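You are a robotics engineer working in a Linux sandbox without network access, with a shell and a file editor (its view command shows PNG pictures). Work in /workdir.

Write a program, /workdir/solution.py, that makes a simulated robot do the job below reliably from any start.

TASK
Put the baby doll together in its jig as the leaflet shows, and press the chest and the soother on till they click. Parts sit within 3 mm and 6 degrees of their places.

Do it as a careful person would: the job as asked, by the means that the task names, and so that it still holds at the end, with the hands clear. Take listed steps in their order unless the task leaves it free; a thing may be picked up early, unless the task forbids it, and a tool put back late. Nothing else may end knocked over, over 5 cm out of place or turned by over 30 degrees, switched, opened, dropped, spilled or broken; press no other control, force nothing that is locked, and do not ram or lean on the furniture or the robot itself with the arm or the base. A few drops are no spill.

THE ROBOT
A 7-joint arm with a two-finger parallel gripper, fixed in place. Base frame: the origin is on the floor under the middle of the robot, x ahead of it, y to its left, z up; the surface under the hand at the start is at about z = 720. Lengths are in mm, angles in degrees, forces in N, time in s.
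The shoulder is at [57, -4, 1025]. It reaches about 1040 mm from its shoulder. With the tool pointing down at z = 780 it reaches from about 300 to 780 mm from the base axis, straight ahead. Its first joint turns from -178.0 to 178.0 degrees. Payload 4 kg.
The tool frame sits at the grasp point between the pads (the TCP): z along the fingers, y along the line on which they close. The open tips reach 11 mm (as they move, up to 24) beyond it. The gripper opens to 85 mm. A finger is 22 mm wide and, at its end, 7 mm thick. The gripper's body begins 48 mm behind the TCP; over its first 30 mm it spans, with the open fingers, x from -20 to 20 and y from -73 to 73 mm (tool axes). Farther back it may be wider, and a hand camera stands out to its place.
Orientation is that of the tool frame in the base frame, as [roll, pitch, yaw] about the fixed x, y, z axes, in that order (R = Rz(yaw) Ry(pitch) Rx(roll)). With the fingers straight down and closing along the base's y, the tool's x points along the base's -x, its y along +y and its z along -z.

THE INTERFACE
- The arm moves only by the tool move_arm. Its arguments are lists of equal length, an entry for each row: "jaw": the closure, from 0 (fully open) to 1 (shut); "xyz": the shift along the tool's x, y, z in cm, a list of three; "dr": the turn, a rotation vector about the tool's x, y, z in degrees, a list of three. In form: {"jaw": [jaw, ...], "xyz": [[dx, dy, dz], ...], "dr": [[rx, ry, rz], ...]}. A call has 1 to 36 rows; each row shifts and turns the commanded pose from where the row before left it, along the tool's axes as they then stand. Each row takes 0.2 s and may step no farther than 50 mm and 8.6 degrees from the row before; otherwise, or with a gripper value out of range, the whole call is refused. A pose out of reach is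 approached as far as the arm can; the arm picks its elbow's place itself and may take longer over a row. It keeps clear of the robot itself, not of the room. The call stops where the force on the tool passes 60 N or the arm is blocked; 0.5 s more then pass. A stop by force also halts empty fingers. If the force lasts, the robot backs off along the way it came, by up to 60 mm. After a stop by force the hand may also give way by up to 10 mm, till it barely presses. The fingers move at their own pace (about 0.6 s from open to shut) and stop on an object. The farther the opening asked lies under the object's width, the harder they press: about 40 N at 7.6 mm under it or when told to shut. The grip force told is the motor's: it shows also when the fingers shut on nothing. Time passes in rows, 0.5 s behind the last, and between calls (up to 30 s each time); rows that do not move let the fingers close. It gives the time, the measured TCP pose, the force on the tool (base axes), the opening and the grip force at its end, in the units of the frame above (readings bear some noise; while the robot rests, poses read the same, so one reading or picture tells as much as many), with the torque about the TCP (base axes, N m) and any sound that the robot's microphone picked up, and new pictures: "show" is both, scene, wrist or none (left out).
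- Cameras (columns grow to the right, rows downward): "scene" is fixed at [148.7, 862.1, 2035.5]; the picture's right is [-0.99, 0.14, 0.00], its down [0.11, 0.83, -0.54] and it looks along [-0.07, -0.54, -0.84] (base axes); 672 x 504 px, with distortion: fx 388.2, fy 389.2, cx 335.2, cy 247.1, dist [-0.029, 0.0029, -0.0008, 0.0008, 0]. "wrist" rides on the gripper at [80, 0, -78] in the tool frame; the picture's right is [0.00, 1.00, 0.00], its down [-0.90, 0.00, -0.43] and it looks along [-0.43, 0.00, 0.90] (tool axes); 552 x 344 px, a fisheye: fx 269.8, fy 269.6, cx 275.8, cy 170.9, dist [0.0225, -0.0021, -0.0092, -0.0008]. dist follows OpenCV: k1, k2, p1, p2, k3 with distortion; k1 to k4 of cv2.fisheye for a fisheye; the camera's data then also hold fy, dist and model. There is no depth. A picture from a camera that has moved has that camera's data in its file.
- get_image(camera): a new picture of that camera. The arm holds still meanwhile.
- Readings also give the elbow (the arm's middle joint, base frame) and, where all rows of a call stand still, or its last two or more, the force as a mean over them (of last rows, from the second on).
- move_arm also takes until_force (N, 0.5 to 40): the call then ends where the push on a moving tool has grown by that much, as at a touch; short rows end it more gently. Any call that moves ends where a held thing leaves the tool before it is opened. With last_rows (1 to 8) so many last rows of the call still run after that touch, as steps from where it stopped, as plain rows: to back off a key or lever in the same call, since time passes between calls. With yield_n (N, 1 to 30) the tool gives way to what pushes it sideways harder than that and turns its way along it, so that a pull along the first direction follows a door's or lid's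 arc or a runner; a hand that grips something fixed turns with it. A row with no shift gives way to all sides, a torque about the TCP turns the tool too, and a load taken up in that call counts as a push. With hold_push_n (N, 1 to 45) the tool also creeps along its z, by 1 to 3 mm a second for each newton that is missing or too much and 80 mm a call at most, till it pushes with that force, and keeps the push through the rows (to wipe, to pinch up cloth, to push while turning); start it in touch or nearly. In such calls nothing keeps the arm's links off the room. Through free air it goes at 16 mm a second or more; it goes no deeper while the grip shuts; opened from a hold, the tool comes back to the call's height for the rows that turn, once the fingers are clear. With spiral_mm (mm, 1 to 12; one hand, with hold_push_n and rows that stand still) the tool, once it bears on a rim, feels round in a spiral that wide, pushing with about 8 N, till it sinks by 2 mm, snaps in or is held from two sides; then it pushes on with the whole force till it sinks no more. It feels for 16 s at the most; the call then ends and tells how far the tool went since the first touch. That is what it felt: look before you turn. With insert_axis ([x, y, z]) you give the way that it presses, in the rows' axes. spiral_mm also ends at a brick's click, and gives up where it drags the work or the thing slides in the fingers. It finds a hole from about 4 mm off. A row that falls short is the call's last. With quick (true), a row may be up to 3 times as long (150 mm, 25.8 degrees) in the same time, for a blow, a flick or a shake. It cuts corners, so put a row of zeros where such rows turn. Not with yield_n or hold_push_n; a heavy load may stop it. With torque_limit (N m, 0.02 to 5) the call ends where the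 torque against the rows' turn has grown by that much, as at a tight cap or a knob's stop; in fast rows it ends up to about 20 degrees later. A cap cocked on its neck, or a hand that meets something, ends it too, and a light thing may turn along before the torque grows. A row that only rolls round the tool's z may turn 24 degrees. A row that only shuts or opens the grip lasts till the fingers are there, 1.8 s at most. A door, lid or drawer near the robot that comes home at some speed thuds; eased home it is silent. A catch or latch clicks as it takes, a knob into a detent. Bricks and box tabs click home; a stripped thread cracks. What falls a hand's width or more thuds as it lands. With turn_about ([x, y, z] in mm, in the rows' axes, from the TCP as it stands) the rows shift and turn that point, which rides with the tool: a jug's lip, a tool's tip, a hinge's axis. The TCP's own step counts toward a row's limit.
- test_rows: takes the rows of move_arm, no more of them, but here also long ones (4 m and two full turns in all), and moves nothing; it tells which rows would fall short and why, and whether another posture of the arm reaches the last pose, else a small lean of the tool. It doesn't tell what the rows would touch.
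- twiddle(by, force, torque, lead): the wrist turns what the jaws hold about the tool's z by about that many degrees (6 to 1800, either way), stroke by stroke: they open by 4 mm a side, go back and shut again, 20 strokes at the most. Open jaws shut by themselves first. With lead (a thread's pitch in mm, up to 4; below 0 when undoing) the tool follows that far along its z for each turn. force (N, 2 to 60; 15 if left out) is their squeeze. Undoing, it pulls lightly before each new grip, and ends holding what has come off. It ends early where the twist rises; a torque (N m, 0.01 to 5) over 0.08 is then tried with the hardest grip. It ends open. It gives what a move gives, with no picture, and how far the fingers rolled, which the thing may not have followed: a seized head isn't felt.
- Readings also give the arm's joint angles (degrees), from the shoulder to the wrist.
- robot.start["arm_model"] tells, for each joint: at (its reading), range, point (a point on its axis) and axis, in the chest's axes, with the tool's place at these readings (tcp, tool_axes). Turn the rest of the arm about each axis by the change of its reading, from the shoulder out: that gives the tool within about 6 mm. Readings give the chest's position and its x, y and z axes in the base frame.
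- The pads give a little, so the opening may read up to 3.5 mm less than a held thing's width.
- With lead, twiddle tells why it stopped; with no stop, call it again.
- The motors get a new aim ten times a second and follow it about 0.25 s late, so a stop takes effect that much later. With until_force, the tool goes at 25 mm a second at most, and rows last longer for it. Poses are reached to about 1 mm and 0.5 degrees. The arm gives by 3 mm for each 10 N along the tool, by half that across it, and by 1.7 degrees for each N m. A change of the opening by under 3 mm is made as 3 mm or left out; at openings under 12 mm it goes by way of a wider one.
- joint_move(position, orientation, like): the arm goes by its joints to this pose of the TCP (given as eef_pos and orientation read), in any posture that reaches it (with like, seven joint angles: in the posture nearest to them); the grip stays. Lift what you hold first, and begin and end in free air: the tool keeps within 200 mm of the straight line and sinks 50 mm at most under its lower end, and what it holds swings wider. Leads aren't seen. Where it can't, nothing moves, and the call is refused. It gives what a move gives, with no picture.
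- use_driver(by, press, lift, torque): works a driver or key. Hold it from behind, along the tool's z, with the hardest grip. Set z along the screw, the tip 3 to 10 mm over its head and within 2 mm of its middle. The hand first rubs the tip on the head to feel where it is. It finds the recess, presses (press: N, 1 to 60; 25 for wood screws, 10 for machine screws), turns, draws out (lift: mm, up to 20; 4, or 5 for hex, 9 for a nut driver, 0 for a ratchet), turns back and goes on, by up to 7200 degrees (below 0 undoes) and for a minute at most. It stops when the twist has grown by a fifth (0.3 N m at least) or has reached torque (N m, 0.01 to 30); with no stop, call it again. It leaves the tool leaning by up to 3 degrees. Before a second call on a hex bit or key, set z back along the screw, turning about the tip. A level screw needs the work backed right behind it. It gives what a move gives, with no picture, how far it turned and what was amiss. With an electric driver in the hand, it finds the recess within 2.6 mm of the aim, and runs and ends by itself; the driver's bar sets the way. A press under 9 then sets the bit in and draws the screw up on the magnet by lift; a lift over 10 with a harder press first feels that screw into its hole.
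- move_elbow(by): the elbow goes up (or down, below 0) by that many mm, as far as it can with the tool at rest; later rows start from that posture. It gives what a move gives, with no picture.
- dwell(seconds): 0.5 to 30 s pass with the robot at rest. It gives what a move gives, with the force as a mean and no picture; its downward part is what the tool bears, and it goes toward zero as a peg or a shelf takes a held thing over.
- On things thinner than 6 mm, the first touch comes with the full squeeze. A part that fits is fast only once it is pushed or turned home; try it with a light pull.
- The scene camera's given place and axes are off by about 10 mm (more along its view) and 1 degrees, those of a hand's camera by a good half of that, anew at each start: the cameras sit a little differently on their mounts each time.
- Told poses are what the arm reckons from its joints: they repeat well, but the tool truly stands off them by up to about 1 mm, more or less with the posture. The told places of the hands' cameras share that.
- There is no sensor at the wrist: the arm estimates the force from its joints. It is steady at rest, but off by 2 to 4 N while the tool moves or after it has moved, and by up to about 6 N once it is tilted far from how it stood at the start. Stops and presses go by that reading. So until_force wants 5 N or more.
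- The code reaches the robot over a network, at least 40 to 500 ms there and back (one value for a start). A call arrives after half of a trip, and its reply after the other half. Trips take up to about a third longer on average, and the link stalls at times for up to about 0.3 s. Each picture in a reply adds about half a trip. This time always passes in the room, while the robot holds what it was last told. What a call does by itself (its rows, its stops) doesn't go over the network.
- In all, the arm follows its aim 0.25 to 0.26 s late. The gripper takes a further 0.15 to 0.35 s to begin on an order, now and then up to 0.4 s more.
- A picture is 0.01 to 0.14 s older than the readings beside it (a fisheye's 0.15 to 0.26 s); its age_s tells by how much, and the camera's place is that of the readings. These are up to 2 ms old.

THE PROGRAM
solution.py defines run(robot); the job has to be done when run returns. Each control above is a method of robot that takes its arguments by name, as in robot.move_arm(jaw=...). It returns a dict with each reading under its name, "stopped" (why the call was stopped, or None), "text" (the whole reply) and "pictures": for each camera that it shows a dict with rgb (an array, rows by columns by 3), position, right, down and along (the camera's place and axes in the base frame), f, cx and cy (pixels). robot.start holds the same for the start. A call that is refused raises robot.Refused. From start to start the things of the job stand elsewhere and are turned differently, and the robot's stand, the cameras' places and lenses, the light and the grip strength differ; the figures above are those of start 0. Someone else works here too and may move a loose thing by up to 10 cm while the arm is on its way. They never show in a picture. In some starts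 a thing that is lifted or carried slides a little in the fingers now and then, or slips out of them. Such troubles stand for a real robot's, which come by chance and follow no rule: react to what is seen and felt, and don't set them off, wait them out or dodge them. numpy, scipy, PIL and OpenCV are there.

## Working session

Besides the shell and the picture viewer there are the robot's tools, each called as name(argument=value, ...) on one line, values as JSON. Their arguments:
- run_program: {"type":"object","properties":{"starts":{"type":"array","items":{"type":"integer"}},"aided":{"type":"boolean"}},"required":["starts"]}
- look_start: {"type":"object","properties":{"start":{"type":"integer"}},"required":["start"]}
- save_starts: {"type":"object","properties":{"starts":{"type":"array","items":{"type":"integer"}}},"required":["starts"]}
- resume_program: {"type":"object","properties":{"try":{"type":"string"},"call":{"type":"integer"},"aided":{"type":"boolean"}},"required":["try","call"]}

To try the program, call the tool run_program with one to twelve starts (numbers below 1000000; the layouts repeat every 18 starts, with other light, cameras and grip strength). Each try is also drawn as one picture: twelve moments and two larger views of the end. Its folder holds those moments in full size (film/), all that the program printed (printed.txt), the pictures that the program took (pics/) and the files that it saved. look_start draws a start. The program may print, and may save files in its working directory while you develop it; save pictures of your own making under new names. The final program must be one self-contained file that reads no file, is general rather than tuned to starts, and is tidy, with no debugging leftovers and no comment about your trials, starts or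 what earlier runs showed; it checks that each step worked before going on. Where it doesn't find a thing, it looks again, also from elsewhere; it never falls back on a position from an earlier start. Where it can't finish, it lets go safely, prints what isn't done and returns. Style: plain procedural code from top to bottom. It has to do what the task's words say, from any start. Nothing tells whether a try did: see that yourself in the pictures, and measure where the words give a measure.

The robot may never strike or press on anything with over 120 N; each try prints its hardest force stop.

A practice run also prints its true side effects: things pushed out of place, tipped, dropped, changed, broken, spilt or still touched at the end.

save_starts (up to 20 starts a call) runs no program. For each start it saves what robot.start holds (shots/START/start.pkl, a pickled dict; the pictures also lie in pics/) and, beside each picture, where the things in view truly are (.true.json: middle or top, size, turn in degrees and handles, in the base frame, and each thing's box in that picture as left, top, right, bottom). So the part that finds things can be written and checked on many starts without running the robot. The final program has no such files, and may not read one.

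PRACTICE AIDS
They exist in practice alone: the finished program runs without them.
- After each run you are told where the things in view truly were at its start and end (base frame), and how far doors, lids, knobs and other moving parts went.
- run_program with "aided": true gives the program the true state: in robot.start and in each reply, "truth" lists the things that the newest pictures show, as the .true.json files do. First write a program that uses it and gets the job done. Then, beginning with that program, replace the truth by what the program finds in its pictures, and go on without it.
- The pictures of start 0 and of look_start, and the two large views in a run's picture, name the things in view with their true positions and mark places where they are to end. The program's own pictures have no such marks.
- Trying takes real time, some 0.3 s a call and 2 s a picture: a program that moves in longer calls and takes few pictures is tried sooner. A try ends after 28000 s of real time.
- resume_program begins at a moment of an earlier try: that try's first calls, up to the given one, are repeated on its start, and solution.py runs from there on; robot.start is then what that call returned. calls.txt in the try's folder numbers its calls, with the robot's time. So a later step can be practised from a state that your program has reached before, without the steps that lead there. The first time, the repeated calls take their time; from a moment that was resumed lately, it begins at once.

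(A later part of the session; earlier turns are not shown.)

```bash
cd /workdir && python3 dev/inside.py 036 153:658:93 154:658:43 155:659:93 156:658:143 157:658:-58 158:708:193 159:658:43 160:658:142 161:602:-329 162:658:43 163:658:-57 164:658:193 && echo ok; for k in "slipped" "missed" "set down"; do echo "$k: $(cat runs/035_start*/printed.txt runs/036_start*/printed.txt | grep -c "$k") in $(grep -l "$k" runs/035_start*/printed.txt runs/036_start*/printed.txt | wc -l) tries"; done; cmp solution.py <(cat src/*.py) && echo same; grep -n -i "start [0-9]\|trial\|earlier run\|debug\|truth\|open(\|pickle\|imwrite\|np.save\|np.load" solution.py
```

```text
ok
slipped: 19 in 11 tries
missed: 3 in 3 tries
set down: 4 in 4 tries
same
```

View /workdir/v.png

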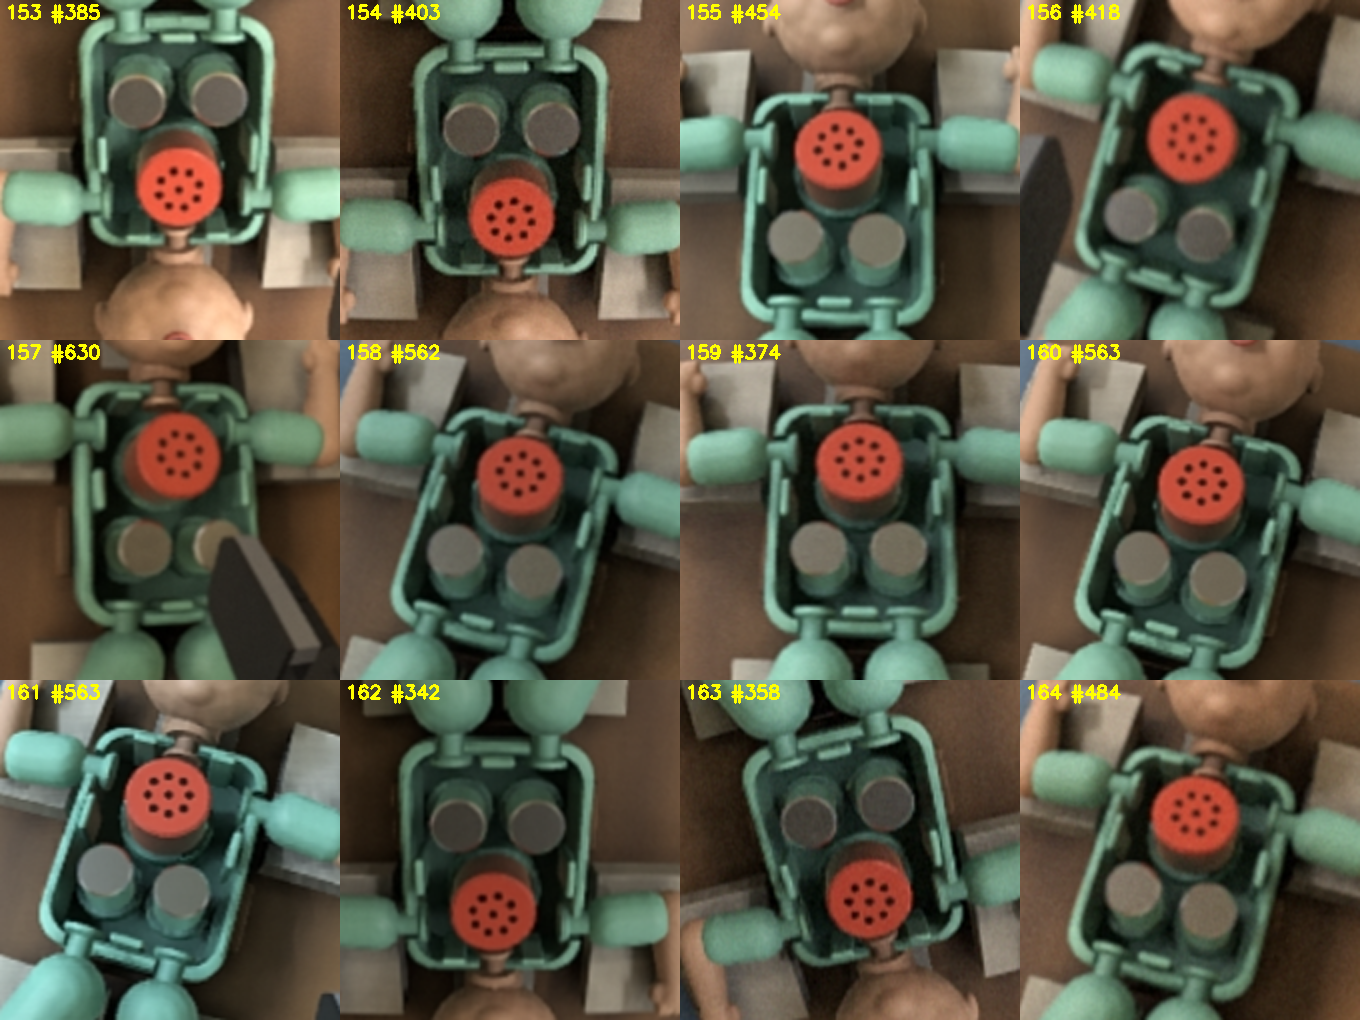

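View /workdir/runs/036_start157/film.png

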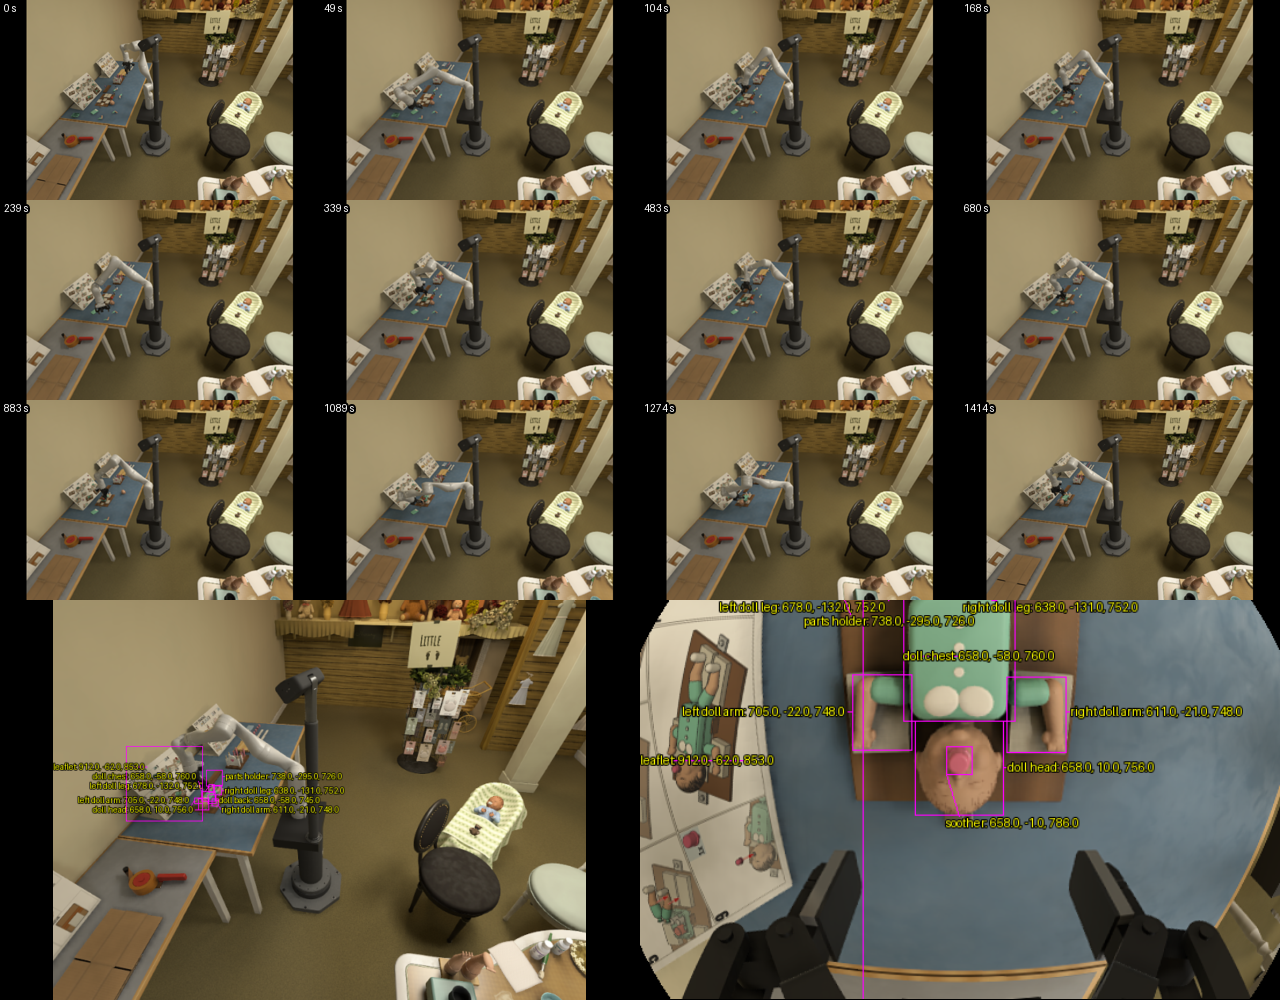

